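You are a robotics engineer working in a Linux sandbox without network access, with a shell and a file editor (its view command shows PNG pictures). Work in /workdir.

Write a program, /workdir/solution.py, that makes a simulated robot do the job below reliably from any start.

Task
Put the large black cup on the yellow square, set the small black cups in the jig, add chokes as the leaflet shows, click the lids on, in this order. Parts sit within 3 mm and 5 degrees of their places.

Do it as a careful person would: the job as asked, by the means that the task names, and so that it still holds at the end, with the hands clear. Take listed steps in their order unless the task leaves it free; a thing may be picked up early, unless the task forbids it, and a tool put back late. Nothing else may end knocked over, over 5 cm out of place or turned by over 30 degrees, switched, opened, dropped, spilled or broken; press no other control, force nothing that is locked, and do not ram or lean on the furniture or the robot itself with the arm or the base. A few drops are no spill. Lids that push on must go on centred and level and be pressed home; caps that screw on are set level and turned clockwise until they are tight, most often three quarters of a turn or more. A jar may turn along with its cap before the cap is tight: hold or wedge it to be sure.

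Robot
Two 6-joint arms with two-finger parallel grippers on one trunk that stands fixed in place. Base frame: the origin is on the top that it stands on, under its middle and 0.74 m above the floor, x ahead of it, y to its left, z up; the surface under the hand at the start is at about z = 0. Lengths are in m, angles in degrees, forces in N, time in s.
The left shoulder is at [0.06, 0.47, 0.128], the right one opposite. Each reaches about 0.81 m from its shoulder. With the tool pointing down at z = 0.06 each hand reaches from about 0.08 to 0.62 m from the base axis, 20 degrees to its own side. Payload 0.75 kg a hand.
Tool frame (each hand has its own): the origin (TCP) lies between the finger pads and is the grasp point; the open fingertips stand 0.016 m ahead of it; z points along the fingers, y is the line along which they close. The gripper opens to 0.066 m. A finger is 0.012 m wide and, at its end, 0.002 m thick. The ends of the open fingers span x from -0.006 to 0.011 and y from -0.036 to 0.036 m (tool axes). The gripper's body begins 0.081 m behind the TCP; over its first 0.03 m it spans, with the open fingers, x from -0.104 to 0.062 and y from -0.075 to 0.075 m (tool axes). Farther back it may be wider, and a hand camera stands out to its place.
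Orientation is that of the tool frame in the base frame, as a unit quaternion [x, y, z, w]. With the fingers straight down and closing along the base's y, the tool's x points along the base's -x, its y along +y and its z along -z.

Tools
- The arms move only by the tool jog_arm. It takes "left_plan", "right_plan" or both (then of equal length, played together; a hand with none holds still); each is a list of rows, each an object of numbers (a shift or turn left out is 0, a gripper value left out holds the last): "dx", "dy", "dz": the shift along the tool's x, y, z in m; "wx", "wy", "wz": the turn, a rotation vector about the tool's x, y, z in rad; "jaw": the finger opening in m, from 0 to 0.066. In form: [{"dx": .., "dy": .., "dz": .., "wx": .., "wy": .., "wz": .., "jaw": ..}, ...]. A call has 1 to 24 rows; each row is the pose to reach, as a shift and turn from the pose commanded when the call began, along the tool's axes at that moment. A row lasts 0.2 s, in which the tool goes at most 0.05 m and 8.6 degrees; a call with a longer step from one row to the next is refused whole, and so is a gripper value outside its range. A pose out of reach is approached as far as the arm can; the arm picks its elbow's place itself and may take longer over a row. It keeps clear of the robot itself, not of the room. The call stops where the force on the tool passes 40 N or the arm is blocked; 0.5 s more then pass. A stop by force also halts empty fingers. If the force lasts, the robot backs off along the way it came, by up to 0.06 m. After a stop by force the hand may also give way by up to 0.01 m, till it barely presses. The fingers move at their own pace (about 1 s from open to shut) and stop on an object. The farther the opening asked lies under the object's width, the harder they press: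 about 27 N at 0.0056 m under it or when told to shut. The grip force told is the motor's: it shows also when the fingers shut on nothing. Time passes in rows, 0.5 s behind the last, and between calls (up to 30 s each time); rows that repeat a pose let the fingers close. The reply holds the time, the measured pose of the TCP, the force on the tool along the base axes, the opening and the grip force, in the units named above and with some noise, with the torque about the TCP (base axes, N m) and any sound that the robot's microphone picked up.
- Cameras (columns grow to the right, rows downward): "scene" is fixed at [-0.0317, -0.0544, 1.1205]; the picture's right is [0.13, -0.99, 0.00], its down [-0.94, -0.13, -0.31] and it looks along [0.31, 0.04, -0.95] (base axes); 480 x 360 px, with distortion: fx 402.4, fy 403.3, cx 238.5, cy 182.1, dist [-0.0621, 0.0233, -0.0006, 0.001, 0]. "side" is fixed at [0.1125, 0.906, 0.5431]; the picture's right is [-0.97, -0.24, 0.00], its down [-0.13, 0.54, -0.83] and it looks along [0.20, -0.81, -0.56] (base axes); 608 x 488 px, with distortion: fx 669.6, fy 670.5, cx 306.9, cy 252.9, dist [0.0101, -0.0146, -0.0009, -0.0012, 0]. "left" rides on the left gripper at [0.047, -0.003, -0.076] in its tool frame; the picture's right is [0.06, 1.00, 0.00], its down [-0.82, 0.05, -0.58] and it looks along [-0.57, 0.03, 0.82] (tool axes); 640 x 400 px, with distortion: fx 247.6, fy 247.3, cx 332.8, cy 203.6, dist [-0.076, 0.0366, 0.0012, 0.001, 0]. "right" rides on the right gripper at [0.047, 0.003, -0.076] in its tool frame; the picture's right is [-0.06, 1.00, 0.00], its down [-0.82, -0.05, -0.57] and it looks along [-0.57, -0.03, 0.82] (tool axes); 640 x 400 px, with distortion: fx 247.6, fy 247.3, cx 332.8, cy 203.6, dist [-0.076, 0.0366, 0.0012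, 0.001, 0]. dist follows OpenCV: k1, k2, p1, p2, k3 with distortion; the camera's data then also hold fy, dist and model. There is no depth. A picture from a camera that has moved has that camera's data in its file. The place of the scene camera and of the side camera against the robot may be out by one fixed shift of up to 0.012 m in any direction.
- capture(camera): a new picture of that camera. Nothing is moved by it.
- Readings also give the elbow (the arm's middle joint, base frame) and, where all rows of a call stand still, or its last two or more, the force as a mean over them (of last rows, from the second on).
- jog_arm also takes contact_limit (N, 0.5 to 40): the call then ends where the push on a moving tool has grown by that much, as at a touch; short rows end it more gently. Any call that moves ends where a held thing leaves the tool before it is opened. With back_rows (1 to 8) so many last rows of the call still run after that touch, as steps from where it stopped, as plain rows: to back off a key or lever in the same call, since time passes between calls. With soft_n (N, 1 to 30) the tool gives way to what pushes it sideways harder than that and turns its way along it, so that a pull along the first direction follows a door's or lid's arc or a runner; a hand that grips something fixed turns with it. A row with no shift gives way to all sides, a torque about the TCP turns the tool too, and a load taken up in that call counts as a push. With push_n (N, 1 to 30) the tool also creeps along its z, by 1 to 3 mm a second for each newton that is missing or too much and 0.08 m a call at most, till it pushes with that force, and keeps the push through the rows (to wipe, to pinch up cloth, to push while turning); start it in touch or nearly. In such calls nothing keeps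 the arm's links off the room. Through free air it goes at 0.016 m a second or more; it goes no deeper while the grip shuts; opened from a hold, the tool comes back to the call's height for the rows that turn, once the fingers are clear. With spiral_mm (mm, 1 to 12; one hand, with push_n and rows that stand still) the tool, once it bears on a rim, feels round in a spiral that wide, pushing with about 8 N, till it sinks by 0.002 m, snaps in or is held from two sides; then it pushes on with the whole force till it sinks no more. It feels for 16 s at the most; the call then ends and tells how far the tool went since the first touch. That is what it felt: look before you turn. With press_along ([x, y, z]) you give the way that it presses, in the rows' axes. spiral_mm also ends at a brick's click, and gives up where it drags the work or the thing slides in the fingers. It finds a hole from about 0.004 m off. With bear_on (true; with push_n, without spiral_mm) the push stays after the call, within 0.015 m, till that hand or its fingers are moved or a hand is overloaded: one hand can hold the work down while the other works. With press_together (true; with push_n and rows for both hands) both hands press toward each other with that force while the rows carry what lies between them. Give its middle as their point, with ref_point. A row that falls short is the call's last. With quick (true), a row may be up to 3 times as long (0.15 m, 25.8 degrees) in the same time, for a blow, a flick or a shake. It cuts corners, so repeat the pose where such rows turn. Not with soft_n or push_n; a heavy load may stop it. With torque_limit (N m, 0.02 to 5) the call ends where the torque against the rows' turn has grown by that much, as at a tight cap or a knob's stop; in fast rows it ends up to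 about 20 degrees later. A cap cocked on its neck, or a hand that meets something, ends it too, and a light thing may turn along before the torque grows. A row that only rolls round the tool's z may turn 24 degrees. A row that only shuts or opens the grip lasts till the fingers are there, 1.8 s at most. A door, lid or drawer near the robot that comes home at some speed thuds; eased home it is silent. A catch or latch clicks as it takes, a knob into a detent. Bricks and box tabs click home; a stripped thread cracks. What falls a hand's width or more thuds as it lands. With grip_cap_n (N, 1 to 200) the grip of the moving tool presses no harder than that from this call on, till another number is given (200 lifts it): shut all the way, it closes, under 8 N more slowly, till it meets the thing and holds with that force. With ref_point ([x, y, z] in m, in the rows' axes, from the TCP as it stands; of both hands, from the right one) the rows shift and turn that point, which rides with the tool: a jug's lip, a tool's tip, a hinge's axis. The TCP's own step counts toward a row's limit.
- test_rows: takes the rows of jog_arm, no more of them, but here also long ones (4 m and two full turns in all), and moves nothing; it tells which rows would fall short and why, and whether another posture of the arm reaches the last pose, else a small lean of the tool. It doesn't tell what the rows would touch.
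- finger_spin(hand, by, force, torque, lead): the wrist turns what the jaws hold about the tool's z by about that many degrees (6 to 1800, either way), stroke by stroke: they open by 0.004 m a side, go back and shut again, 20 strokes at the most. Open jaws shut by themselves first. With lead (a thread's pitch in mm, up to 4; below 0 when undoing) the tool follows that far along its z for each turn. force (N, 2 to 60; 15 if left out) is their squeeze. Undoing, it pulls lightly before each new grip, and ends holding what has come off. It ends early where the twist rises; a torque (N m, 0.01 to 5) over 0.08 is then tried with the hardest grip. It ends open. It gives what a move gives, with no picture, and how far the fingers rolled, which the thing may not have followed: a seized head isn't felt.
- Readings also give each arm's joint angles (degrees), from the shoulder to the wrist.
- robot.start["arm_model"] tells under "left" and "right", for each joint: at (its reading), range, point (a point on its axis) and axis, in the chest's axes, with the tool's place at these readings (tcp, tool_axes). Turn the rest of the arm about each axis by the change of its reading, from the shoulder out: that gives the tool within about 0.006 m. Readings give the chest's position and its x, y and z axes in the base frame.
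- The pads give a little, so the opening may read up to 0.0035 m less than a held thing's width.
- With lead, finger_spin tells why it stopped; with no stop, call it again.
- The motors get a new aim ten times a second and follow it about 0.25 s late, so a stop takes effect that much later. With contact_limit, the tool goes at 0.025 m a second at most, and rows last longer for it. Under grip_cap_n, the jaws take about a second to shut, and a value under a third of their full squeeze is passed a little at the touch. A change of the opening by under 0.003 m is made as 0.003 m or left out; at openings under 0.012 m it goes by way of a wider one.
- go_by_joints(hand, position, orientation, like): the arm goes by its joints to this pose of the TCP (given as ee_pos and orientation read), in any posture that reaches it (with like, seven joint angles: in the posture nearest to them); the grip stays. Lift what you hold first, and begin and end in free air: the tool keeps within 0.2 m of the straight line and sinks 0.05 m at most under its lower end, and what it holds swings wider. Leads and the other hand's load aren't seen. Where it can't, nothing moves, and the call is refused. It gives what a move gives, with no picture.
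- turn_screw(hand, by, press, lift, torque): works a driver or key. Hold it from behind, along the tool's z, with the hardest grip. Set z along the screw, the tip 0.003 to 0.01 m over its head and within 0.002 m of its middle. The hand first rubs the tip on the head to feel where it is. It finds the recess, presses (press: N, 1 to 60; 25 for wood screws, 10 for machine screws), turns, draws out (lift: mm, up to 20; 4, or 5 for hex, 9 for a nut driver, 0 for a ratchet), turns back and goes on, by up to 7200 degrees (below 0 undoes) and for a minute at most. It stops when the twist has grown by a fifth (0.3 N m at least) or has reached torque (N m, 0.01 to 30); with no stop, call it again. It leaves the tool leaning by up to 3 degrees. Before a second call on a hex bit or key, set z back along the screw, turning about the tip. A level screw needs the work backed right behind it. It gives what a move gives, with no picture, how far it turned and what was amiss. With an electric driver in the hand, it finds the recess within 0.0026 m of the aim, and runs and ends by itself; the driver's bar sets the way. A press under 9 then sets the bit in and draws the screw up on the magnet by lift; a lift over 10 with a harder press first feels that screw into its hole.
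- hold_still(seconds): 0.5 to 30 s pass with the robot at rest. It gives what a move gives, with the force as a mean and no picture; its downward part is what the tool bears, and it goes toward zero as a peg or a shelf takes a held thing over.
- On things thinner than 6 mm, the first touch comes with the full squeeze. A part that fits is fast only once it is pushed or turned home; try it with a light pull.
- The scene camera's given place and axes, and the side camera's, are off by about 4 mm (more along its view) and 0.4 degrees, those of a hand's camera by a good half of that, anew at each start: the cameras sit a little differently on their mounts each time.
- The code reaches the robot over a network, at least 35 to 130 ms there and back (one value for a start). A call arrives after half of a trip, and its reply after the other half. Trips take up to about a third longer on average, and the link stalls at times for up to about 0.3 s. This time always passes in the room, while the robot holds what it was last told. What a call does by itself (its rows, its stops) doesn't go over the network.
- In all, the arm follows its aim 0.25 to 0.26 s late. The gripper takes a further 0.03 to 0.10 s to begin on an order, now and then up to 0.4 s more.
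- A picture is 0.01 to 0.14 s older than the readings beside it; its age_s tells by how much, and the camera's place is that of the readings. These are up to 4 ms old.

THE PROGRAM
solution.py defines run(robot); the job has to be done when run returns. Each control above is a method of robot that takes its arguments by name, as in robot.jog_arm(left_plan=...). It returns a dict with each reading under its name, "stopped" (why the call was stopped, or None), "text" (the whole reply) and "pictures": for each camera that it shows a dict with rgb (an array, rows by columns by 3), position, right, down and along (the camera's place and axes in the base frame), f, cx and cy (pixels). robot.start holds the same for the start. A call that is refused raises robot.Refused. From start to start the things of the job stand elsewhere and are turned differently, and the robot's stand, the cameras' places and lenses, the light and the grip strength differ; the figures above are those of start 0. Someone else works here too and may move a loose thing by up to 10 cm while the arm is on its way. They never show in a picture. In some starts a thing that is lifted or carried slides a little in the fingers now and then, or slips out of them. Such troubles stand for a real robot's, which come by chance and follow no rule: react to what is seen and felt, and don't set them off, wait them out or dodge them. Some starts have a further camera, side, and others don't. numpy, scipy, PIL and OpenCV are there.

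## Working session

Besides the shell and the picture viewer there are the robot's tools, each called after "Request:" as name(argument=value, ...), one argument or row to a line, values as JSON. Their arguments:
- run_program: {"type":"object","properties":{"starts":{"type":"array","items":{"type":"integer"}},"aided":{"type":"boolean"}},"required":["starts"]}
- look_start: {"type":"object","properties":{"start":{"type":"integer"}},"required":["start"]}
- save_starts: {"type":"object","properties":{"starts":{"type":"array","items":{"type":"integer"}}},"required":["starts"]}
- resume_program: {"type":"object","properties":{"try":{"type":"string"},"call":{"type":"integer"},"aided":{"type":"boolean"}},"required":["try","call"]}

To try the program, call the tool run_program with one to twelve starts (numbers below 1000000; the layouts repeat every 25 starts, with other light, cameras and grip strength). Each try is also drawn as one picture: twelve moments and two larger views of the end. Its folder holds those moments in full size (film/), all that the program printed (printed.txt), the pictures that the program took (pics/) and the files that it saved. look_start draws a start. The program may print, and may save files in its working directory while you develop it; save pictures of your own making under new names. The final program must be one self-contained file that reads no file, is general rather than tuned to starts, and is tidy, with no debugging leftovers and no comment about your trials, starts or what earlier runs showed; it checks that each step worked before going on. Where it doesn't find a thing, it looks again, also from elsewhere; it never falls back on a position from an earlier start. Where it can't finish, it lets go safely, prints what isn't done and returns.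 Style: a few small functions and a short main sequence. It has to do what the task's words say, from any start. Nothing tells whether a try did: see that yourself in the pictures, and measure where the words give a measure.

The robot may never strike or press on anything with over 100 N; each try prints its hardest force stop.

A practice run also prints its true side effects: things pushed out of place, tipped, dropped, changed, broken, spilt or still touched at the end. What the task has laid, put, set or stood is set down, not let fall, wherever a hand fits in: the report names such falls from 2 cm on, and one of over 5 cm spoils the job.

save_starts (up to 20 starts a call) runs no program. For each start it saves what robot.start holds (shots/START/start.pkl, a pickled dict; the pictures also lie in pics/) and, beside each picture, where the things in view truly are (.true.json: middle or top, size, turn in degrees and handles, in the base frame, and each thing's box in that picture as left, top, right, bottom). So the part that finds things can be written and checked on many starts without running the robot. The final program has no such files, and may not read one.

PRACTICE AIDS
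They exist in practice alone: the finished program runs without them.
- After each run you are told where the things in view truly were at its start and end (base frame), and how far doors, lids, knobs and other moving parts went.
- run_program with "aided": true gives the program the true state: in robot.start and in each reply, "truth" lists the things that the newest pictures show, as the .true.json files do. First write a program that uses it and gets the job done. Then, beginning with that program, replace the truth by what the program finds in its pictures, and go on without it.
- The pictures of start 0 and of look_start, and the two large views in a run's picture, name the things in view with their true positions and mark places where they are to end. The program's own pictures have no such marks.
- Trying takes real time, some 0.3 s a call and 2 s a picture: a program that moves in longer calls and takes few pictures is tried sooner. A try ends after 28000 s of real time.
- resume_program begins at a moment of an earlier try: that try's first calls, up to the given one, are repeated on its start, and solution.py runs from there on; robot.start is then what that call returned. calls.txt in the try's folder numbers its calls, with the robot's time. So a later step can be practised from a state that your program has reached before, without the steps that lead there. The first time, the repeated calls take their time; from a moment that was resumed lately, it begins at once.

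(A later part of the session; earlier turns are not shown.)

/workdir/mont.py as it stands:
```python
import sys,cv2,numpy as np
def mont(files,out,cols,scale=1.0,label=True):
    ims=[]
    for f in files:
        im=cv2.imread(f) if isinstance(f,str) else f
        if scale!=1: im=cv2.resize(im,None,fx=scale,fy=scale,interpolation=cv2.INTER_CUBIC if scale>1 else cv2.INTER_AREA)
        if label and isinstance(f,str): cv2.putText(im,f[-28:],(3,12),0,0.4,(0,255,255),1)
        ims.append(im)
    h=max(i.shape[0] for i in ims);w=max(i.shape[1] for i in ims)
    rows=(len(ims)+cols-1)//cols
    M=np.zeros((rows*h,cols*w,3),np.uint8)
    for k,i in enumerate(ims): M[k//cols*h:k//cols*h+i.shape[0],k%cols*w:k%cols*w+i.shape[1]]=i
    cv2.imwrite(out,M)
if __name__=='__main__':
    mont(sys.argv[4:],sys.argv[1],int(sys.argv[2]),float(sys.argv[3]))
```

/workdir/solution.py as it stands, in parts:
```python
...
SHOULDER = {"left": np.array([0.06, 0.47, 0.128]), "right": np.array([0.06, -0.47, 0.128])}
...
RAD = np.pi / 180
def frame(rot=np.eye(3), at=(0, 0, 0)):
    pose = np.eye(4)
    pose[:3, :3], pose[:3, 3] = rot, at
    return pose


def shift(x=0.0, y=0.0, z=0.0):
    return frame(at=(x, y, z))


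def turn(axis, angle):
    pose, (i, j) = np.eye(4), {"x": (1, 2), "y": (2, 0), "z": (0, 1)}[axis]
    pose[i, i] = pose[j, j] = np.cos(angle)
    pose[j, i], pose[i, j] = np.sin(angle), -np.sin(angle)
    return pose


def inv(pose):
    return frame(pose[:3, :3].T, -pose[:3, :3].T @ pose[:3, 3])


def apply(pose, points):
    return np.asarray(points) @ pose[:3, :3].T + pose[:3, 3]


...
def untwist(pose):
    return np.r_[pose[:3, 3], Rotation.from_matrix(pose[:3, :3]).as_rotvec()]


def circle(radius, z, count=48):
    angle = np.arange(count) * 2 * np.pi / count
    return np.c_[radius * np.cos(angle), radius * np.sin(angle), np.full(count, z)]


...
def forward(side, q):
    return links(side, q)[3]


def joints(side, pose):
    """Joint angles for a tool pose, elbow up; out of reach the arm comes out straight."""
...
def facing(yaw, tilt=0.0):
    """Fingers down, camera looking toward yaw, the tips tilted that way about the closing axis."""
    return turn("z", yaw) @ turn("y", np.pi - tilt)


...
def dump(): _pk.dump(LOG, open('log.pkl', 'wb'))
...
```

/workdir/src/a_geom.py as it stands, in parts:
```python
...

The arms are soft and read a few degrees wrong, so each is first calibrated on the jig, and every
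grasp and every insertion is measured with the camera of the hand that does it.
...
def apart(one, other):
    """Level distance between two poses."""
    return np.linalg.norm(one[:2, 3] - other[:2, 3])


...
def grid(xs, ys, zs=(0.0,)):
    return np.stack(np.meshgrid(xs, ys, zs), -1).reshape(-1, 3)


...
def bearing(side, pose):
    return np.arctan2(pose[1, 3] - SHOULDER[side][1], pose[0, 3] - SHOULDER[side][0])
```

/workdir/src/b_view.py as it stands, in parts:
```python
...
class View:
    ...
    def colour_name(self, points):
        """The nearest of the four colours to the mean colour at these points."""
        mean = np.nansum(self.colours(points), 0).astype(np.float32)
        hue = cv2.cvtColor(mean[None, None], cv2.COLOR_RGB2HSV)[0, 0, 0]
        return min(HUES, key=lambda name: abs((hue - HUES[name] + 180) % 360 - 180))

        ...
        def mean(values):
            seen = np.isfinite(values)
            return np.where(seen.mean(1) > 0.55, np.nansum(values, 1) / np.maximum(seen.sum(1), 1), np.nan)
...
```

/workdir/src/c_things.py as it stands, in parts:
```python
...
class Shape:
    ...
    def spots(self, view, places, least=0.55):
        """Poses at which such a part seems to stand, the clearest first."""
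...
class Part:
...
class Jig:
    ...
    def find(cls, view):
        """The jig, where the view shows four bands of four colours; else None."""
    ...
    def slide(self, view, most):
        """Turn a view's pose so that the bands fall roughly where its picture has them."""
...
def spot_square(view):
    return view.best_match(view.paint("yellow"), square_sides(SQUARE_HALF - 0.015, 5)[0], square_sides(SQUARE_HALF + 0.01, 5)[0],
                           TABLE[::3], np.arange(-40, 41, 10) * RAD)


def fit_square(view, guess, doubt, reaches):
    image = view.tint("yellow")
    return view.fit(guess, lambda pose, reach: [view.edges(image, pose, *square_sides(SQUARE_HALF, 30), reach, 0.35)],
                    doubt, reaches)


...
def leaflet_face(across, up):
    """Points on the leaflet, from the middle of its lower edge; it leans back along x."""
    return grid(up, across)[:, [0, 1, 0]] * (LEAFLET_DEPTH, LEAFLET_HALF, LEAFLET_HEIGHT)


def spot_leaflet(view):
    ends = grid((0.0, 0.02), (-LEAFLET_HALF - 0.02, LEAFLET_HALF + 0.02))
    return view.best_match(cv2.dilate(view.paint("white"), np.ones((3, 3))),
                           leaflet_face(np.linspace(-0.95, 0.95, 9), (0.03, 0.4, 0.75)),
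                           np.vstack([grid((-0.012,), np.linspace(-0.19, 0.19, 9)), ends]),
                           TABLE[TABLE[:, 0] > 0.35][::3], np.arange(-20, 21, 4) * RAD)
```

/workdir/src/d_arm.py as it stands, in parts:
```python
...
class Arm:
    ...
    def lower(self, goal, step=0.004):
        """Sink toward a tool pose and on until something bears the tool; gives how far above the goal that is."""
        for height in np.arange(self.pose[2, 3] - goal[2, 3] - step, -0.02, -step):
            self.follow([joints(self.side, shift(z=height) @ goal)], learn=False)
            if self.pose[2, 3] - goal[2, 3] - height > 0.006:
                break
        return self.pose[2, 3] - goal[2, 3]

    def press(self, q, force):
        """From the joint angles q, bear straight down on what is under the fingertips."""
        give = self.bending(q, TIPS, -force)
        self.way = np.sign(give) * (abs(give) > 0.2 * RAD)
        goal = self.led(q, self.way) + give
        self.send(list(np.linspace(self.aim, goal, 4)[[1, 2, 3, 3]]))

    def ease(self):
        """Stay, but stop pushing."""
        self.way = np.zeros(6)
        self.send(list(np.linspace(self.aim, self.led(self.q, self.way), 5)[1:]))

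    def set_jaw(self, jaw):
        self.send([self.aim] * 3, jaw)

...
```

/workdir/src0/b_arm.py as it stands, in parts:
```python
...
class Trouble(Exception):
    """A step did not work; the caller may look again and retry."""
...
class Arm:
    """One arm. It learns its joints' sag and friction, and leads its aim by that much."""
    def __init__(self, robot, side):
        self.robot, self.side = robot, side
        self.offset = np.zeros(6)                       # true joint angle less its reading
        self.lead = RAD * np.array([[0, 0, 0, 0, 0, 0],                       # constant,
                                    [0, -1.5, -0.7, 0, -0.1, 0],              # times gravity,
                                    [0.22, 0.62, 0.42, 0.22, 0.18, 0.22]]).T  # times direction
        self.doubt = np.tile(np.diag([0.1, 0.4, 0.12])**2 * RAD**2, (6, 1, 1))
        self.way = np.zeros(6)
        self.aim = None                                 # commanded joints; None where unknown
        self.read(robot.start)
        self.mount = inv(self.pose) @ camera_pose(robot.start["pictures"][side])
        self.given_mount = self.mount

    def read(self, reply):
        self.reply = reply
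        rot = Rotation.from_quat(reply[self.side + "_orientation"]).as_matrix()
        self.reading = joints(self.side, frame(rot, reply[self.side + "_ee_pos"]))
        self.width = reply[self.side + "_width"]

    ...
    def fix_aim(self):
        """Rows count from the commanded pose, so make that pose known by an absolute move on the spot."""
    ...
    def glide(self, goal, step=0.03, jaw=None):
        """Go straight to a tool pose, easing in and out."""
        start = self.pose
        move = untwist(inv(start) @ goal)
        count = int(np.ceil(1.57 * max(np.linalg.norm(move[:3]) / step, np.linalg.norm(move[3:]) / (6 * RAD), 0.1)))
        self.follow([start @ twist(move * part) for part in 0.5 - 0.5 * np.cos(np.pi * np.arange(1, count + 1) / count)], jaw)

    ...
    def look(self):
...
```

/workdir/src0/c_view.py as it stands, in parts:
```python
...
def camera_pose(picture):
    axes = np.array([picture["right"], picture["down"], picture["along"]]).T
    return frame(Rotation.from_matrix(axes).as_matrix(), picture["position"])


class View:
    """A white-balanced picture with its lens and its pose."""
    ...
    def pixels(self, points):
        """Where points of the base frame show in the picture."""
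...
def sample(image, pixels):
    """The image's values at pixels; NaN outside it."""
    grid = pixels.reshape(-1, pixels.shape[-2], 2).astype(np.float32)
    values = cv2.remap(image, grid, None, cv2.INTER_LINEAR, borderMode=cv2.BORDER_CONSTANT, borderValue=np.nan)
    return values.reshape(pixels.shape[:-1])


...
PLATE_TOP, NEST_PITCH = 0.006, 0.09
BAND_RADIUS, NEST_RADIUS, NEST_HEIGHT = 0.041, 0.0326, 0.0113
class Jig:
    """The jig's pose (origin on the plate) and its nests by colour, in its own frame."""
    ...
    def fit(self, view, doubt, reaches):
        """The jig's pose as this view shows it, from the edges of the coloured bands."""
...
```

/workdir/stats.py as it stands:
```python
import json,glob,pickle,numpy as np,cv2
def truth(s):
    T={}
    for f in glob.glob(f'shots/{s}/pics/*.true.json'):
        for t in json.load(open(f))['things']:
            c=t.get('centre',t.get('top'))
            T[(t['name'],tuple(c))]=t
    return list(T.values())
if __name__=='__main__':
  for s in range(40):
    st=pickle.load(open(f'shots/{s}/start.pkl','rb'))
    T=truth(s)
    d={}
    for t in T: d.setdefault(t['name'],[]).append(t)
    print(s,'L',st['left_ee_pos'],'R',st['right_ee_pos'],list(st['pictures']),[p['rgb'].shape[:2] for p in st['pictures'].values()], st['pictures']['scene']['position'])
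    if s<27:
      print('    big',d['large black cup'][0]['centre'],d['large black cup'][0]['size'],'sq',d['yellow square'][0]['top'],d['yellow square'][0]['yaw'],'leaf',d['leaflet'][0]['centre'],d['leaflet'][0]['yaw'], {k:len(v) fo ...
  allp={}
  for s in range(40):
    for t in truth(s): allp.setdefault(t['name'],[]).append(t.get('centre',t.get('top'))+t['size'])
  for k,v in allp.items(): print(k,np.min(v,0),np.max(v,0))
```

```bash
cd /workdir; rm -f src/b_arm.py src/c_view.py; cat > src/e_plan.py <<'E'


# ---------------------------------------------------------------- planning

# The hand as balls (x, y, z, radius) in the tool frame; obstacles as upright cylinders (x, y, radius, top).
FINGER_BALLS = np.array([(0.005, 0.001, 0.012, 0.005), (0.004, 0.003, -0.002, 0.009), (0.002, 0.008, -0.025, 0.016),
                         (0, 0.012, -0.055, 0.024)])
BODY_BALLS = np.array([(0, 0.055, -0.095, 0.028), (0, -0.055, -0.095, 0.028), (0, 0, -0.105, 0.045), (0.048, 0, -0.085, 0.022),
                       (-0.078, 0, -0.115, 0.037), (0, 0, -0.2, 0.05)])
ROBOT_FEET = [(0, 0, 0.05, 0.1), (0, 0, 0.025, 0.25)] + [(x, y, radius, top) for x, y, _ in SHOULDER.values()
                                                        for radius, top in ((0.105, 0.006), (0.065, 0.16))]
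WALL_X, WALL_Y = 0.76, -0.7


def clearance(side, q, jaw, obstacles, cargo=np.zeros((0, 4))):
    """The least gap between the hand, with what it carries, and the obstacles."""
    finger = FINGER_BALLS + (0, jaw / 2, 0, 0)
    balls = np.vstack([finger, finger * (1, -1, 1, 1), BODY_BALLS, cargo])
    middles = apply(forward(side, q), balls[:, :3])
    beside = np.linalg.norm(middles[:, None, :2] - obstacles[:, :2], axis=2) - obstacles[:, 2]
    above = middles[:, 2:] - obstacles[:, 3]
    gaps = np.hypot(beside.clip(0), above.clip(0)) + np.maximum(beside, above).clip(None, 0)
    return (np.minimum(gaps.min(1), np.minimum(WALL_X - middles[:, 0], middles[:, 1] - WALL_Y)) - balls[:, 3]).min()


def crowding(gap):
    return np.inf if gap < 0.004 else (max(0.02 - gap, 0) / 0.008)**2


def strain(q):
    """How awkward a posture is; infinite beyond what the joints do well."""
    waist, lean, bend, roll, pitch, spin = q / RAD
    if lean > 67 or not 24 < bend < 160 or abs(roll) > 100 or not 14 < pitch < 120 or abs(spin) > 160:
        return np.inf
    return (max(55 - bend, 0) / 22)**2 + (max(30 - pitch, 0) / 12)**2 + 0.3 * (spin / 90)**2 + 0.3 * (roll / 60)**2


def best_turn(side, place, hold, shape, obstacles):
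    """The cost and the tool pose of the best way round to hold a part at a place; hold is the tool in the part's frame."""
    best = np.inf, None
    for yaw in bearing(side, place) + np.arange(-165, 180, 15) * RAD:
        tool = frame(at=place[:3, 3]) @ turn("z", yaw) @ hold
        postures = [joints(side, shift(z=rise) @ tool) for rise in (0, 0.035)]
        cost = max(map(strain, postures))
        if cost < best[0]:
            cost += crowding(min(clearance(side, q, shape.wide, obstacles) for q in postures))
            best = min(best, (cost, tool), key=lambda option: option[0])
    return best


@dataclass
class Move:
    """How one arm takes a part and sets it down: the tool poses at both ends."""
    cost: float
    arm: Arm = None
    take: np.ndarray = None
    leave: np.ndarray = None


def plan_move(arms, shape, start, goal, obstacles):
    """The easiest move of an upright part from one place to another."""
    best = Move(np.inf)
    tilts = (0, 10, 20, 30, 40, 48, 55) if shape.aside else (0, 8, 15, 22, 29, 35)
    for arm, tilt, aside in product(arms, tilts, {shape.aside, -shape.aside}):
        lead = shape.aside and (shape.height - shape.tips) * np.tan(tilt * RAD) * 0.6
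        hold = shift(lead, aside, shape.tips + 0.004 * np.sin(tilt * RAD)) @ facing(0, tilt * RAD) @ frame(at=-TIPS)
        cost, tools = (tilt / 18)**2, []
        for place in (start, goal):
            if cost < best.cost:
                more, tool = best_turn(arm.side, place, hold, shape, obstacles)
                cost, tools = cost + more, tools + [tool]
        if cost < best.cost:
            best = Move(cost, arm, *tools)
    return best


def plan_path(side, start, goal, jaw, obstacles, cargo):
    """Joint angles from start to a tool pose: up, across and down, no higher than keeps it clear."""
    ends, options = (forward(side, start), goal), []
    for rise, pull in product((0, 0.02, 0.04, 0.07, 0.1, 0.14, 0.18), (0, 0.08)):
        top = max(end[2, 3] for end in ends) + rise
        raised = [shift(-pull * np.cos(bearing(side, end)), -pull * np.sin(bearing(side, end)), top - end[2, 3]) @ end
                  for end in ends]
        corners = [start] + [joints(side, pose, 24 * RAD) for pose in raised + [goal]]
        path = np.vstack([np.linspace(one, other, 2 + int(abs(other - one).max() / (2.5 * RAD)))
                          for one, other in zip(corners, corners[1:])])
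        gaps = np.array([clearance(side, q, jaw, obstacles, cargo) for q in path])
        gap = gaps.min() + max(0.02 - min(gaps[0], gaps[-1]), 0)
        options.append((crowding(gap) + 10 * rise + 10 * pull, path))
        if gap > 0.02:
            break
    cost, path = min(options, key=lambda option: option[0])
    if np.isinf(cost):
        raise Trouble(f"no clear way for the {side} arm")
    return path
E
cat > src/f_cell.py <<'E'


# ---------------------------------------------------------------- the work cell

# Views for an arm to calibrate on: turn toward the middle, tilt, camera height, roll.
JIG_VIEWS = ((20, 10, 0.2, 0), (-10, 25, 0.24, 0), (-20, 5, 0.27, 10), (50, 35, 0.18, 0), (60, 15, 0.18, -10),
             (110, 25, 0.2, 0), (70, 10, 0.3, 0))
# Places for an arm to search from: turn toward the middle, distance from the shoulder.
LOOKOUTS = ((65, 0.42), (0, 0.3), (35, 0.42), (95, 0.36), (70, 0.24), (35, 0.24), (-20, 0.24))


def inward(arm):
    return -1 if arm.side == "left" else 1


def lookout(arm, angle, radius):
    x, y, _ = SHOULDER[arm.side]
    return shift(x, y) @ turn("z", inward(arm) * angle * RAD) @ shift(radius, 0, 0.25) @ facing(0, 12 * RAD)


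class Cell:
    """The arms, and what is known of the things on the table."""

    def __init__(self, robot):
        self.robot = robot
        self.arms = [Arm(robot, side) for side in SHOULDER]
        self.scene_pose = camera_pose(robot.start["pictures"]["scene"])
        self.jig = self.square = self.leaflet = None
        self.loose = []                                 # parts on the table
        self.stacks = {colour: [] for colour in HUES}   # parts in each nest

    def obstacles(self, *but):
        """Cylinders round everything but the parts and nests named."""
        found = ROBOT_FEET + [(*part.pose[:2, 3], part.shape.radius, part.pose[2, 3] + part.shape.height)
                              for part in self.loose if part not in but]
        if self.leaflet is not None:
            face = apply(self.leaflet @ shift(0.022), leaflet_face(np.linspace(-0.92, 0.92, 14), np.linspace(0, 0.9, 7)))
            found += [(x, y, 0.025, z + 0.03) for x, y, z in face]
        for colour, stack in self.stacks.items():
            if self.jig and colour not in but:
                top = max([PLATE_TOP + NEST_HEIGHT] + [part.pose[2, 3] + part.shape.height for part in stack])
                found.append((*self.jig.nest(colour)[:2, 3], CUP.radius if stack else NEST_RADIUS, top))
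        return np.array(found)

    def travel(self, arm, goal, jaw=None):
        """Bring a hand to a pose by a clear way, with the other arm parked."""
        for other in self.arms:
            if other is not arm and apart(other.pose, lookout(other, 0, 0.24)) > 0.1:
                self.park(other)
        self.swing(arm, goal, jaw)

    def swing(self, arm, goal, jaw=None):
        cargo = np.zeros((0, 4))
        if arm.held:
            shape = arm.held.shape
            rims = apply(arm.grip, np.vstack([circle(shape.radius, z, 12) for z in (0, shape.face)]))
            cargo = np.c_[rims, np.zeros(len(rims))]
        arm.run(plan_path(arm.side, arm.q, goal, max(arm.width, jaw or 0), self.obstacles(), cargo), jaw=jaw)

    def park(self, arm):
        self.swing(arm, lookout(arm, 0, 0.24))

    def scene(self):
        reply = self.robot.capture(camera="scene")
        view = View(reply["pictures"]["scene"], self.scene_pose)
        record("scene", self.arms[0], view, truth=reply.get("truth"))  #D
        return view

    def sweep(self):
        """Ever more views of the table: from the scene camera, then from place to place with each hand."""
        yield self.scene()
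        for (angle, radius), arm in product(LOOKOUTS, self.arms):
            self.travel(arm, lookout(arm, angle, radius), 0.066)
            yield self.scene()
            yield arm.look()

    def find_fixtures(self):
        """Find the jig and the leaflet roughly."""
        for view in self.sweep():
            self.jig = self.jig or Jig.find(view)
            score, pose = spot_leaflet(view)
            note("leaflet", score, mm(pose[:3, 3]), deg(untwist(pose)[5]))  #D
            if self.leaflet is None and score > 0.55:
                self.leaflet = pose
            if self.jig and self.leaflet is not None:
                return
        raise Trouble("the jig or the leaflet is not to be seen")

    def calibrate(self):
        """Show each hand's camera the jig from several sides, then fit the arms and the scene camera to it."""
        sightings = []
        for arm, (yaw, tilt, height, roll) in product(self.arms, JIG_VIEWS):
            tool = facing(inward(arm) * yaw * RAD, tilt * RAD) @ turn("x", -inward(arm) * roll * RAD)
            ray = tool[:3, :3] @ (-0.27, 0, 0.96)
            tool[:3, 3] = self.jig.pose[:3, 3] + ray * height / ray[2] - tool[:3, :3] @ arm.mount[:3, 3]
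            q = joints(arm.side, tool)
            if strain(q) < np.inf and clearance(arm.side, q, 0.066, self.obstacles()) > 0.04:
                self.travel(arm, tool, 0.066)
                view = arm.look()
                self.jig.slide(view, 60)
                edges = self.jig.fit(view, [0.02] * 3 + [0.1] * 3, (10, 6, 4, 3, 2))[1]
                note(arm.side, yaw, len(edges[0]))  #D
                if len(edges[0]) > 100:
                    sightings.append((arm, arm.reading, view, edges))
        miss = calibrate(self.arms, self.jig, sightings)
        note("calibrated", miss, mm(self.jig.pose[:3, 3]), [(deg(a.offset), mm(a.mount[:3, 3])) for a in self.arms])  #D
        if miss > 0.6 or any(sum(seen[0] is arm for seen in sightings) < 3 for arm in self.arms):
            raise Trouble("the arms could not be calibrated on the jig")
        self.park(self.arms[1])
        view = self.scene()
        self.jig.slide(view, 12)
        self.scene_pose = view.pose

    def free(self, places, gap):
        """Which places are so far from all obstacles and from the jig's plate."""
        obstacles = self.obstacles()
        beside = np.linalg.norm(places[:, None, :2] - obstacles[:, :2], axis=2) - obstacles[:, 2]
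        return (beside.min(1) > gap) & (abs(apply(inv(self.jig.pose), places)[:, :2]).max(1) > PLATE_HALF + gap)

    def missing(self, shape, colour=""):
        """How many parts of this kind are not accounted for."""
        known = self.loose + sum(self.stacks.values(), [])
        return (4 if shape in (CUP, LID) else 1) - sum((part.shape, part.colour) == (shape, colour) for part in known)

    def notice(self, view):
        """Add the parts that the view shows and that are missing."""
        eye = view.pose[:3, 3]
        places = TABLE[(np.linalg.norm(TABLE - eye, axis=1) < 1.9 * eye[2]) & np.isfinite(sample(view.grey, view.pixels(TABLE)))]
        leaflet = cv2.convexHull(view.pixels(apply(self.leaflet, leaflet_face((-1, 0, 1), (0, 0.5, 1)))).astype(np.float32))
        for shape in (LARGE_CUP, CUP, CHOKE, LID):
            for score, pose in shape.spots(view, places):
                face = apply(pose, circle(0.68 * shape.radius, shape.face, 24))
                colour = view.colour_name(face) if shape is CHOKE else ""
                on_leaflet = cv2.pointPolygonTest(leaflet, view.pixels(face.mean(0)).tolist(), False) > 0
                if self.missing(shape, colour) > 0 and self.free(pose[None, :3, 3], 0.01)[0] and not on_leaflet:
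                    self.loose.append(Part(shape, pose, colour))
                    note("noticed", self.loose[-1], round(score, 2), mm(pose[:2, 3]))  #D
        if self.square is None:
            score, pose = spot_square(view)
            note("square", round(score, 2), mm(pose[:2, 3]))  #D
            self.square = pose if score > 0.6 else None

    def take_stock(self):
        """Search until every part and the square are accounted for, or all lookouts are tried."""
        kinds = [(LARGE_CUP, ""), (CUP, ""), (LID, "")] + [(CHOKE, colour) for colour in HUES]
        views = self.sweep()
        while self.square is None or any(self.missing(*kind) > 0 for kind in kinds):
            view = next(views, None)
            if view is None:
                return
            self.notice(view)
E
cat > src/g_steps.py <<'E'


# ---------------------------------------------------------------- handling

ON_TABLE = (0.006, 0.006, 0.0015, 0.005, 0.005, 1e-5)       # doubts about a pose, by shift and turn
IN_HAND = (0.003, 0.003, 0.002, 0.02, 0.02, 1e-5)
IN_NEST = (0.002, 0.002, 0.004, 0.03, 0.03, 1e-5)
# Heights of a part's foot over the jig's plate: where it enters, where the fingers bring it, how much higher will do, where it ends.
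SEATS = {CUP: (0.0113, 0.002, 0.004, 0.002), CHOKE: (0.038, 0.022, 0.008, 0.006), LID: (0.038, 0.033, 0.003, 0.032)}


def upright(pose):
    return frame(at=pose[:3, 3]) @ turn("z", np.arctan2(pose[1, 0], pose[0, 0]))


def locate(cell, part, view, within):
    """Measure where a loose part stands. If it has gone, forget it, note what the view shows instead and raise Trouble."""
    shape, steps = part.shape, np.arange(-within, within + 1e-6, 0.002)
    guesses = [pose for _, pose in shape.spots(view, part.pose[:3, 3] + grid(steps, steps), 0.4)[:1]] or [part.pose]
    pose, share = shape.fit(view, guesses[0], ON_TABLE)
    log_fit("locate", part, pose, share)  #D
    if share < 0.45 or (part.colour and part.colour != view.colour_name(apply(pose, circle(0.014, shape.face)))):
        cell.loose.remove(part)
        cell.notice(view)
        raise Trouble(f"the {part} is not where it was")
    part.pose = frame(at=pose[:3, 3])


def check_grip(arm, view):
    """Measure how the held part sits in the fingers."""
    shape = arm.held.shape
    if abs(arm.width - shape.span) > (0.0025 if shape is LARGE_CUP else 0.004):
        raise Trouble(f"the {arm.held} is not in the fingers")
    pose, share = shape.fit(view, arm.pose @ arm.grip, IN_HAND)
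    log_fit("grip", arm.held, pose, share, mm(untwist(inv(arm.pose @ arm.grip) @ pose)[:3]), deg(untwist(inv(arm.pose @ arm.grip) @ pose)[3:5]))  #D
    if share > 0.35:
        arm.grip = inv(arm.pose) @ pose


def pick(cell, part, move):
    """Come down on a part in stages, looking each time, and grip it."""
    arm, shape = move.arm, part.shape
    hold, over = inv(part.pose) @ move.take, shape.height - shape.tips
    cell.travel(arm, shift(z=over + 0.06) @ move.take, shape.wide)
    for rise, within in ((over + 0.014, 0.03), (0, 0.006), (0, 0.004)):
        locate(cell, part, arm.look(), within)
        if rise or np.linalg.norm((part.pose @ hold - arm.pose)[:3, 3]) > 0.0015:
            arm.glide(shift(z=rise) @ part.pose @ hold)
    log_err("pre", arm, part.pose @ hold)  #D
    cell.loose.remove(part)
    arm.held, arm.grip = part, inv(arm.pose) @ part.pose
    arm.set_jaw(0.0)
    check_grip(arm, arm.look())
    if shape is LARGE_CUP:
        arm.load = arm.grip[:3, 3], 2.5
    arm.glide(shift(z=0.02) @ arm.pose)


def bring(cell, arm, goal, entry, refit):
    """Carry the held part to just over its goal and line it up there; gives the tool pose that seats it.

    refit(view) measures the goal anew.
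    """
    cell.travel(arm, shift(z=entry + 0.03) @ goal @ inv(arm.grip))
    for rise in (0.008, 0.005, 0.005, 0.005):
        view = arm.look()
        check_grip(arm, view)
        goal = refit(view)
        part = arm.pose @ arm.grip
        note("  line up", mm((part - goal)[:3, 3]))  #D
        if apart(part, goal) < 0.001 and part[2, 3] - goal[2, 3] < entry + 0.011:
            break
        arm.glide(shift(z=entry + rise) @ goal @ inv(arm.grip))
    return goal @ inv(arm.grip)


def let_go(arm):
    """Open the fingers and rise clear of the part."""
    part = arm.held
    part.pose = upright(arm.pose @ arm.grip)
    arm.held, arm.load = None, (np.zeros(3), 0.0)
    arm.ease()
    arm.set_jaw(min(part.shape.span + 0.014, 0.066))
    arm.glide(shift(z=part.shape.height - part.shape.tips + 0.025) @ arm.pose, 0.01)


def set_down(cell, arm, goal):
    """Stand the held part on the table."""
    part = arm.held
    left = arm.lower(bring(cell, arm, goal, 0.006, lambda view: goal))
    note("  down", mm(left))  #D
    let_go(arm)
    part.pose = frame(at=(*part.pose[:2, 3], 0))
    cell.loose.append(part)


def local_nest(cell, view, colour):
    """A nest's pose as this view shows it."""
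    pose, edges = cell.jig.fit(view, (0.003, 0.003, 0.002, 0.005, 0.005, 0.008), (8, 5, 3, 2))
    note("  jig", len(edges[0]), mm((cell.jig.nest(colour, pose) - cell.jig.nest(colour))[:3, 3]))  #D
    return cell.jig.nest(colour, pose if len(edges[0]) > 25 else None)


def click(arm):
    """Press the held lid ever harder until it snaps home."""
    q, arm.heard = arm.q, ""
    for force in range(6, 34, 3):
        arm.press(q, force)
        note("  press", force, mm((arm.pose - forward(arm.side, q))[:3, 3]), arm.reply.get(arm.side + "_mean force"), arm.heard)  #D
        if "snap" in arm.heard:
            return True
    return False


def insert(cell, arm, colour, tool):
    """Put the held part into a nest; the tool pose tells which way round."""
    part = arm.held
    entry, rest, slack, end = SEATS[part.shape]
    seat = inv(cell.jig.nest(colour)) @ upright(tool @ arm.grip)
    seat[:3, 3] = 0, 0, rest
    for _ in range(3):
        goal = bring(cell, arm, cell.jig.nest(colour) @ seat, entry - rest, lambda view: local_nest(cell, view, colour) @ seat)
        arm.heard = ""
        left = arm.lower(goal)
        note("  down", mm(left), mm((arm.pose - goal)[:2, 3]))  #D
        if left < slack and (part.shape is not LID or "snap" in arm.heard or click(arm)):
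            break
        arm.glide(shift(z=entry - rest + 0.015) @ goal)
    else:
        raise Trouble(f"the {part} does not go into the {colour} nest")
    let_go(arm)
    view = arm.look()
    nest = local_nest(cell, view, colour) @ shift(z=end)
    pose, share = part.shape.fit(view, nest, IN_NEST, (4, 3, 2))
    log_fit("seated", part, pose, share, mm(untwist(inv(nest) @ pose)[:3]), deg(untwist(inv(nest) @ pose)[3:5]))  #D
    part.pose = cell.jig.nest(colour) @ shift(z=end)
    cell.stacks[colour].append(part)


def free_spots(cell, near):
    """Clear places on the table that both arms reach well, the best first."""
    places = TABLE[::3][cell.free(TABLE[::3], 0.065)]
    reach = np.max([np.linalg.norm(places[:, :2] - shoulder[:2], axis=1) for shoulder in SHOULDER.values()], 0)
    order = np.argsort(reach + 0.2 * np.linalg.norm(places - near[:3, 3], axis=1))
    return [frame(at=place) for place in places[order[:400:20]]]


def relay(cell, part, goal, obstacles):
    """The first leg of a move by way of a clear place, for a part that no one arm brings to its goal with ease."""
    for spot in free_spots(cell, part.pose):
        first = plan_move(cell.arms, part.shape, part.pose, spot, obstacles)
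        if first.cost < HARD and plan_move(cell.arms, part.shape, spot, goal, obstacles).cost < HARD:
            return first
    return None


def recover(cell):
    """After trouble: open and lift empty hands, and put back what a hand still holds."""
    for arm in cell.arms:
        if arm.held and abs(arm.width - arm.held.shape.span) > 0.004:
            arm.held, arm.load = None, (np.zeros(3), 0.0)
            arm.set_jaw(0.066)
        if arm.held:
            for spot in free_spots(cell, arm.pose):
                cost, tool = best_turn(arm.side, spot, inv(arm.grip), arm.held.shape, cell.obstacles())
                if cost < HARD:
                    set_down(cell, arm, upright(tool @ arm.grip))
                    break
        elif arm.pose[2, 3] < 0.2:
            arm.glide(shift(z=0.05) @ arm.pose)


# ---------------------------------------------------------------- the job

HARD = 9        # the cost above which a move is better made in two


def measure_large_cup(cell, arm, cup):
    """Look down on the square; where the large cup is in view too, gives how far it stands from the middle."""
    yaw = bearing(arm.side, cell.square)
    cell.travel(arm, frame(at=cell.square[:3, 3]) @ turn("z", yaw) @ shift(0.03, 0, 0.3) @ facing(0), 0.066)
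    view = arm.look()
    square, edges = fit_square(view, cell.square, (0.01, 0.01, 0.002, 0.003, 0.003, 0.1), (12, 8, 5, 3, 2))
    note("  square", len(edges[0]), mm(square[:3, 3]))  #D
    if len(edges[0]) < 30:
        cell.square = None
        raise Trouble("the yellow square is not where it seemed")
    cell.square = square
    if apart(cup.pose, square) < 0.04:
        locate(cell, cup, view, 0.03)
    return apart(cup.pose, square)


def place_large_cup(cell):
    """One go at the large cup; true once it stands in the middle of the square."""
    cup = next((part for part in cell.loose if part.shape is LARGE_CUP), None)
    if cup is None or cell.square is None:
        raise Trouble("the large cup or its square is not to be seen")
    arm = min(cell.arms, key=lambda arm: np.linalg.norm(SHOULDER[arm.side] - cell.square[:3, 3]))
    off = measure_large_cup(cell, arm, cup)
    note("large cup off", mm(off))  #D
    if off < 0.0015:
        return True
    move = plan_move([arm], LARGE_CUP, cup.pose, cell.square, cell.obstacles(cup))
    if move.arm is None:
        raise Trouble("the large cup is out of reach")
    log_move(cup, move)  #D
    goal = move.leave @ inv(move.take) @ cup.pose
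    pick(cell, cup, move)
    set_down(cell, arm, goal)
    return False


def fill_nest(cell, shape, colour):
    """One go at the next part for a nest; true once it is in."""
    parts = [part for part in cell.loose if part.shape is shape and part.colour in ("", colour)]
    if not parts:
        raise Trouble(f"no {shape.name} for the {colour} nest is to be seen")
    goal = cell.jig.nest(colour) @ shift(z=SEATS[shape][1])
    move, part = min(((plan_move(cell.arms, shape, part.pose, goal, cell.obstacles(part, colour)), part) for part in parts),
                     key=lambda option: option[0].cost)
    first = relay(cell, part, goal, cell.obstacles(part, colour)) if move.cost > HARD else None
    if first:
        log_move(part, first)  #D
        spot = first.leave @ inv(first.take) @ part.pose
        pick(cell, part, first)
        set_down(cell, first.arm, spot)
        return False
    if move.arm is None:
        raise Trouble(f"the {part} is out of reach")
    log_move(part, move, colour)  #D
    pick(cell, part, move)
    insert(cell, move.arm, colour, move.leave)
    return True


def persist(cell, step, *details):
    """Repeat a step, looking round again after trouble, until it tells that it is done."""
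    trouble = Trouble("it does not come to rest in its place")
    for _ in range(8):
        try:
            cell.take_stock()
            if step(cell, *details):
                return
        except Trouble as why:
            trouble = why
            note("TROUBLE", why)  #D
            recover(cell)
    raise trouble


def hardest_first(cell, shape):
    """The nests, those farthest from the parts of this shape first."""
    places = [part.pose[:3, 3] for part in cell.loose if part.shape is shape] or [np.zeros(3)]
    return sorted(cell.jig.nests, key=lambda colour: -apart(cell.jig.nest(colour), frame(at=np.mean(places, 0))))


def run(robot):
    cell = Cell(robot)
    try:
        for arm in cell.arms:
            arm.fix_aim()
            cell.park(arm)
        cell.find_fixtures()
        cell.calibrate()
        persist(cell, place_large_cup)
        for shape in (CUP, CHOKE, LID):
            for colour in hardest_first(cell, shape):
                persist(cell, fill_nest, shape, colour)
        for arm in cell.arms:
            cell.park(arm)
    except Trouble as why:
        print("Not done:", why)
    finally:  #D
        finish(cell)  #D
E
cat > src/z_debug.py <<'E'


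import pickle as _pk, time as _time
np.set_printoptions(precision=4, suppress=True, linewidth=170)
LOG = []
def note(*a): print(f"[{len(LOG)-1}]", *a, flush=True)
def record(kind, arm, view=None, **kw):
    e = dict(kind=kind, side=arm.side, reading=arm.reading.copy(), aim=None if arm.aim is None else arm.aim.copy(), offset=arm.offset.copy(), mount=arm.mount.copy(), way=arm.way.copy(), width=arm.width,
             grip=None if arm.held is None else arm.grip.copy(), reply={k: v for k, v in arm.reply.items() if k not in ('pictures', 'arm_model', 'truth', 'text')}, **kw)
    if view is not None:
        e['pic'] = {k: v for k, v in view.picture.items() if k != 'rgb'}; e['pose'] = view.pose.copy(); e['png'] = cv2.imencode('.png', view.picture['rgb'])[1].tobytes()
    LOG.append(e)
    if kind == 'jog' and arm.reply.get('heard'): note('heard', arm.reply['heard'])
def mm(v): return np.round(np.asarray(v) * 1000, 1)
def deg(v): return np.round(np.degrees(v), 1)
NAMES = {'large cup': 'large black cup', 'small cup': 'small black cup', 'lid': 'cream lid'}
def log_fit(what, part, pose, share, *more):
    e = LOG[-1]; e.setdefault('fits', []).append((what, part.shape.name, part.colour, pose.copy(), share))
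    name = NAMES.get(part.shape.name, f'{part.colour} choke'); c = apply(pose, (0, 0, part.shape.height / 2))
    ts = [t for t in e.get('truth') or [] if t['name'] == name]; tr = ''
    if ts:
        t = min(ts, key=lambda t: np.linalg.norm(c - t['centre'])); tr = f"| vs truth {mm(c - t['centre'])} tilt {t.get('tilt')}"
    note(' ', what, part, mm(pose[:3, 3]), f'{share:.2f}', *more, tr)
def log_err(what, arm, goal): note(' ', what, mm(untwist(inv(goal) @ arm.pose)[:3]))
def log_move(part, move, *more):
    note('MOVE', part, *more, move.arm.side, f'cost {move.cost:.1f} tilt {np.degrees(np.arccos(-move.take[2, 2])):.0f}', deg(joints(move.arm.side, move.take)).round(), deg(joints(move.arm.side, move.leave)).round())
def finish(cell):
    _pk.dump(LOG, open('log.pkl', 'wb'))
    note('cpu', round(_time.process_time()), 'clock', cell.arms[0].reply['clock'])
E
cat > build.sh <<'E'
#!/bin/sh
cat src/[a-y]_*.py src/z_debug.py > solution.py
E
chmod +x build.sh; ./build.sh
cat > dev.py <<'E'
"""offline helpers"""
import sys,pickle,cv2,glob,numpy as np
import solution as S
from mont import mont
np.set_printoptions(precision=4, suppress=True, linewidth=170)
def rundir(run): return sorted(glob.glob(f'runs/{run}*'))[-1] if not str(run).startswith('runs') else run
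def load(run): return pickle.load(open(rundir(run)+'/log.pkl','rb'))
def tool(e): return S.forward(e['side'],e['reading']+e['offset'])
def view(e,mask=True):
    w=e.get('width',e['reply'][e['side']+'_width'])
    f=[S.apply(tool(e),(S.FINGER+(0,w/2,0))*(1,s,1)) for s in(1,-1)] if e['kind']=='look' and mask else []
    return S.View(dict(e['pic'],rgb=cv2.imdecode(np.frombuffer(e['png'],np.uint8),1)),e['pose'].copy(),f)
def tagged(L,t): return [e for e in L if e.get('tag')==t]
def draw(v,groups,centre=None,half=80,scale=5,gain=1.0,text=None):
    im=np.clip(v.picture['rgb'][...,::-1].astype(float)*gain,0,255).astype(np.uint8)
    if centre is None: x0=y0=0;out=cv2.resize(im,None,fx=scale,fy=scale,interpolation=cv2.INTER_CUBIC if scale>=1 else cv2.INTER_AREA)
    else:
        x0,y0=int(centre[0]-half),int(centre[1]-half)
        out=cv2.warpAffine(im,np.array([[scale,0,-x0*scale+(scale-1)/2],[0,scale,-y0*scale+(scale-1)/2]],float),(int(2*half*scale),)*2,flags=cv2.INTER_CUBIC)
    for px,col in groups:
        for p in np.reshape(px,(-1,2)):
            if np.isfinite(p).all() and abs(p).max()<5000: cv2.circle(out,(int(round((p[0]-x0+.5)*scale-.5)),int(round((p[1]-y0+.5)*scale-.5))),1,col,-1)
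    if text: cv2.putText(out,text,(3,14),0,0.5,(0,255,255),1)
    return out
SH={s.name:s for s in (S.LARGE_CUP,S.CUP,S.CHOKE,S.LID)}
def overlay(v,e): return [(v.pixels(S.apply(f[3],S.circle(r[0],r[1],40))),(0,255,255)) for f in e.get('fits',[]) for r in SH[f[1]].rings]
if __name__=='__main__':
    L=load(sys.argv[1]);cols=int(sys.argv[2]);sc=float(sys.argv[3]);ims=[]
    idx=[i for a in sys.argv[4:] for i in (range(int(a.split('-')[0]),int(a.split('-')[1])+1) if '-' in a else [int(a)])]
    for i in idx:
        if i<len(L) and 'png' in L[i]:
            v=view(L[i]);ims.append(draw(v,overlay(v,L[i]),scale=sc,text=f"{i} {L[i]['kind']} {L[i]['side']}"))
    mont(ims,'v/a.png',cols)
E
cat > t10.py <<'E'
from dev import *
from stats import truth
import time
for s in range(40):
    st=pickle.load(open(f'shots/{s}/start.pkl','rb'));p=st['pictures']['scene'];T=truth(s)
    t0=time.time();v=S.View(p,S.camera_pose(p));S.note=lambda *a:print('   ',*a,end='')
    print(s,end='');j=S.Jig.find(v)
    sc,pose=S.spot_leaflet(v);lf=[t for t in T if t['name']=='leaflet'][0];y=np.radians(lf['yaw']+90);e=np.array(lf['centre'][:2])-0.0965*np.array([np.cos(y),np.sin(y)])
    print(' leaf %.2f'%sc,S.mm(pose[:2,3]-e),S.deg(S.untwist(pose)[5]-y),end='')
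    sc,pose=S.spot_square(v);sq=[t for t in T if t['name']=='yellow square'][0]['top'];print(' sq %.2f'%sc,S.mm(pose[:2,3]-sq[:2]),S.deg(S.untwist(pose)[5]),'%.1fs'%(time.time()-t0))
E
python t10.py
```

```text
0    jig 0.7699135144551595 [295. -45.   6.] ['green', 'blue', 'yellow', 'red'] leaf 0.87 [-3.5 12.3] 1.0 sq 0.55 [-1.  0.] 0.0 1.1s
1    jig 0.8803911209106445 [290.  40.   6.] ['green', 'blue', 'yellow', 'red'] leaf 0.82 [ -7.5 -13.3] -1.0 sq 0.58 [ -1. -10.] 0.0 1.2s
2    jig 0.7695736885070801 [295.   5.   6.] ['green', 'blue', 'yellow', 'red'] leaf 0.88 [8.4 8.9] 3.0 sq 0.55 [-1.  5.] 0.0 1.1s
3    jig 0.5695565938949585 [300.  90.   6.] ['green', 'blue', 'yellow', 'red'] leaf 0.88 [ -3.5 -18.3] 3.0 sq 0.73 [ 14. -10.] 0.0 1.1s
4    jig 0.7124129931131998 [295.   5.   6.] ['green', 'blue', 'yellow', 'red'] leaf 0.76 [11.3 -1.3] -4.0 sq 0.64 [-1.  0.] 0.0 1.2s
5    jig 0.8042099475860596 [300.  15.   6.] ['green', 'blue', 'yellow', 'red'] leaf 0.81 [ 3.8 17.8] -3.0 sq 0.79 [14.  5.] 10.0 1.1s
6    jig 0.8526645501454672 [ 285. -110.    6.] ['green', 'blue', 'yellow', 'red'] leaf 0.96 [-23.6  -0.9] 1.0 sq 0.80 [-16. -10.] 0.0 1.1s
7    jig 0.3290808796882629 [ 330. -275.    6.] ['yellow'] leaf 0.98 [ -0.  -15.1] 2.0 sq 0.79 [ -1. -10.] 0.0 1.2s
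8    jig 0.7441816329956055 [315.  -5.   6.] ['green', 'blue', 'yellow', 'red'] leaf 0.90 [ 25.5 -13.3] -1.0 sq 0.58 [ 14. -10.] 0.0 1.2s
9    jig 0.4730098247528076 [295. -15.   6.] ['green', 'blue', 'yellow', 'red'] leaf 0.95 [-1.6 -5.4] -2.0 sq 0.99 [ -1. -15.] 0.0 1.1s
10    jig 0.9688703219095866 [295.   5.   6.] ['green', 'blue', 'yellow', 'red'] leaf 0.88 [-1.7 -3.3] 0.0 sq 0.94 [-1.  0.] 0.0 1.1s
11    jig 0.7793132464090983 [315.   0.   6.] ['green', 'blue', 'yellow', 'red'] leaf 0.85 [26.5 -4.7] 1.0 sq 0.57 [14.  0.] 0.0 1.2s
12    jig 0.7051304976145426 [310. -95.   6.] ['green', 'blue', 'yellow', 'red'] leaf 0.99 [17.1  4.4] -1.0 sq 0.66 [29.  0.] 0.0 1.0s
13    jig 0.680663267771403 [ 305. -110.    6.] ['green', 'blue', 'yellow', 'red'] leaf 0.94 [ 9.  -3.9] -2.0 sq 0.33 [-121.   10.] 30.0 1.1s
14    jig 0.9621484279632568 [285.   0.   6.] ['green', 'blue', 'yellow', 'red'] leaf 0.85 [-15.5  17. ] 0.0 sq 0.53 [-16.   0.] 0.0 1.2s
15    jig 0.9428579012552897 [300.   0.   6.] ['green', 'blue', 'yellow', 'red'] leaf 0.78 [ 1.4 12.4] 2.0 sq 0.55 [-1. -5.] 0.0 1.2s
16    jig 0.5298364162445068 [295.  -5.   6.] ['green', 'blue', 'yellow', 'red'] leaf 1.00 [-0.6  6.9] -1.0 sq 0.98 [-1. -5.] 0.0 1.1s
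17    jig 0.4167698224385579 [305.  -5.   6.] ['green', 'blue', 'yellow', 'red'] leaf 0.96 [4.5 5. ] 0.0 sq 0.86 [14. -5.] 0.0 1.2s
18    jig 0.6997214953104655 [310. 100.   6.] ['green', 'blue', 'yellow', 'red'] leaf 1.00 [9.1 9.6] 1.0 sq 0.99 [14.  5.] 0.0 1.2s
19    jig 0.7705791791280111 [310.  55.   6.] ['green', 'blue', 'yellow', 'red'] leaf 0.77 [ 7.4 -8.4] 2.0 sq 0.57 [14.  0.] 0.0 1.2s
20    jig 0.6865272521972656 [ 290. -110.    6.] ['green', 'blue', 'yellow', 'red'] leaf 0.98 [-9.7  4.7] 0.0 sq 0.70 [ -1. -20.] 10.0 1.1s
21    jig 0.7076834837595621 [300. 105.   6.] ['green', 'blue', 'yellow', 'red'] leaf 0.84 [13.5 18. ] -4.0 sq 0.86 [ 14. -10.] 0.0 1.2s
22    jig 0.2632700006167094 [ 375. -290.    6.] ['yellow', 'blue'] leaf 0.93 [-12.6  -3.6] 2.0 sq 1.00 [-16.  -5.] 0.0 1.1s
23    jig 0.6538995901743571 [300. -95.   6.] ['green', 'blue', 'yellow', 'red'] leaf 0.91 [ 3.4 19.4] -2.0 sq 0.75 [14.  0.] 0.0 1.2s
24    jig 0.7025754302740097 [305. 105.   6.] ['green', 'blue', 'yellow', 'red'] leaf 0.83 [8.5 5.7] -1.0 sq 0.65 [-1.  0.] 0.0 1.2s
25    jig 0.8425281842549642 [305. -60.   6.] ['green', 'blue', 'yellow', 'red'] leaf 0.98 [ 6.5 -7.7] 1.0 sq 0.68 [ 14. -20.] 0.0 1.3s
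26    jig 0.8782508373260498 [310.  50.   6.] ['green', 'blue', 'yellow', 'red'] leaf 0.97 [17.5 11.7] -1.0 sq 0.70 [14. -5.] 0.0 1.3s
27    jig 0.9483771324157715 [295.  -5.   6.] ['green', 'blue', 'yellow', 'red'] leaf 0.82 [-6.7  7.3] 0.0 sq 0.50 [-16. -10.] 0.0 1.2s
28    jig 0.36494628588358563 [305. 100.   6.] ['green', 'blue', 'yellow', 'red'] leaf 0.95 [6.5 5.7] 3.0 sq 0.83 [14.  5.] 0.0 1.2s
29    jig 0.45790631193570636 [305.  10.   6.] ['green', 'blue', 'yellow', 'red'] leaf 0.94 [ 1.3 18.7] 0.0 sq 0.59 [14.  0.] 0.0 1.2s
30    jig 0.6375341415405273 [300.  15.   6.] ['green', 'blue', 'yellow', 'red'] leaf 0.81 [ 3.8 16.8] -3.0 sq 0.95 [-1. 15.] 0.0 1.2s
31    jig 0.7480169932047526 [290. -90.   6.] ['green', 'blue', 'yellow', 'red'] leaf 0.97 [-8.6 14.1] 1.0 sq 0.88 [-16.  15.] 0.0 1.3s
32    jig 0.7314538160959879 [290.  65.   6.] ['green', 'blue', 'yellow', 'red'] leaf 0.83 [-15.   29.9] -2.0 sq 0.91 [-16.  15.] 0.0 1.3s
33    jig 0.9382321039835612 [300.   5.   6.] ['green', 'blue', 'yellow', 'red'] leaf 0.76 [ 5.5 -3.3] -1.0 sq 0.65 [14.  0.] 0.0 1.3s
34    jig 0.5747871001561483 [295.   0.   6.] ['green', 'blue', 'yellow', 'red'] leaf 0.86 [-1.6  9.6] 2.0 sq 1.00 [-1.  0.] 0.0 1.1s
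35    jig 0.7259765466054281 [325.  -5.   6.] ['green', 'blue', 'yellow', 'red'] leaf 0.91 [23.3  6.7] 0.0 sq 0.99 [29. -5.] 0.0 1.2s
36    jig 0.8517491817474365 [305.   0.   6.] ['green', 'blue', 'yellow', 'red'] leaf 0.83 [16.5  0.3] 5.0 sq 0.68 [-1.  5.] 0.0 1.1s
37    jig 0.35820309321085614 [305. -80.   6.] ['green', 'blue', 'yellow', 'red'] leaf 0.96 [ 7.1 25.4] -1.0 sq 0.67 [-1. 30.] 0.0 1.1s
38    jig 0.8952562808990479 [ 310. -105.    6.] ['green', 'blue', 'yellow', 'red'] leaf 0.77 [34.   6.1] 6.0 sq 0.74 [-1. -5.] 0.0 1.1s
39    jig 0.666151762008667 [300.  10.   6.] ['green', 'blue', 'yellow', 'red'] leaf 0.82 [-0.5 32. ] 0.0 sq 0.65 [14.  0.] 0.0 1.1s
```

```bash
cd /workdir; python - <<'E'
import re
p='src/f_cell.py';s=open(p).read()
s=s.replace("""        self.scene_pose = view.pose
""","""        self.scene_pose = view.pose
        score, pose = spot_leaflet(view)
        if score > 0.55:
            self.leaflet = pose
""")
open(p,'w').write(s)
E
./build.sh
```

```text
(no output)
```

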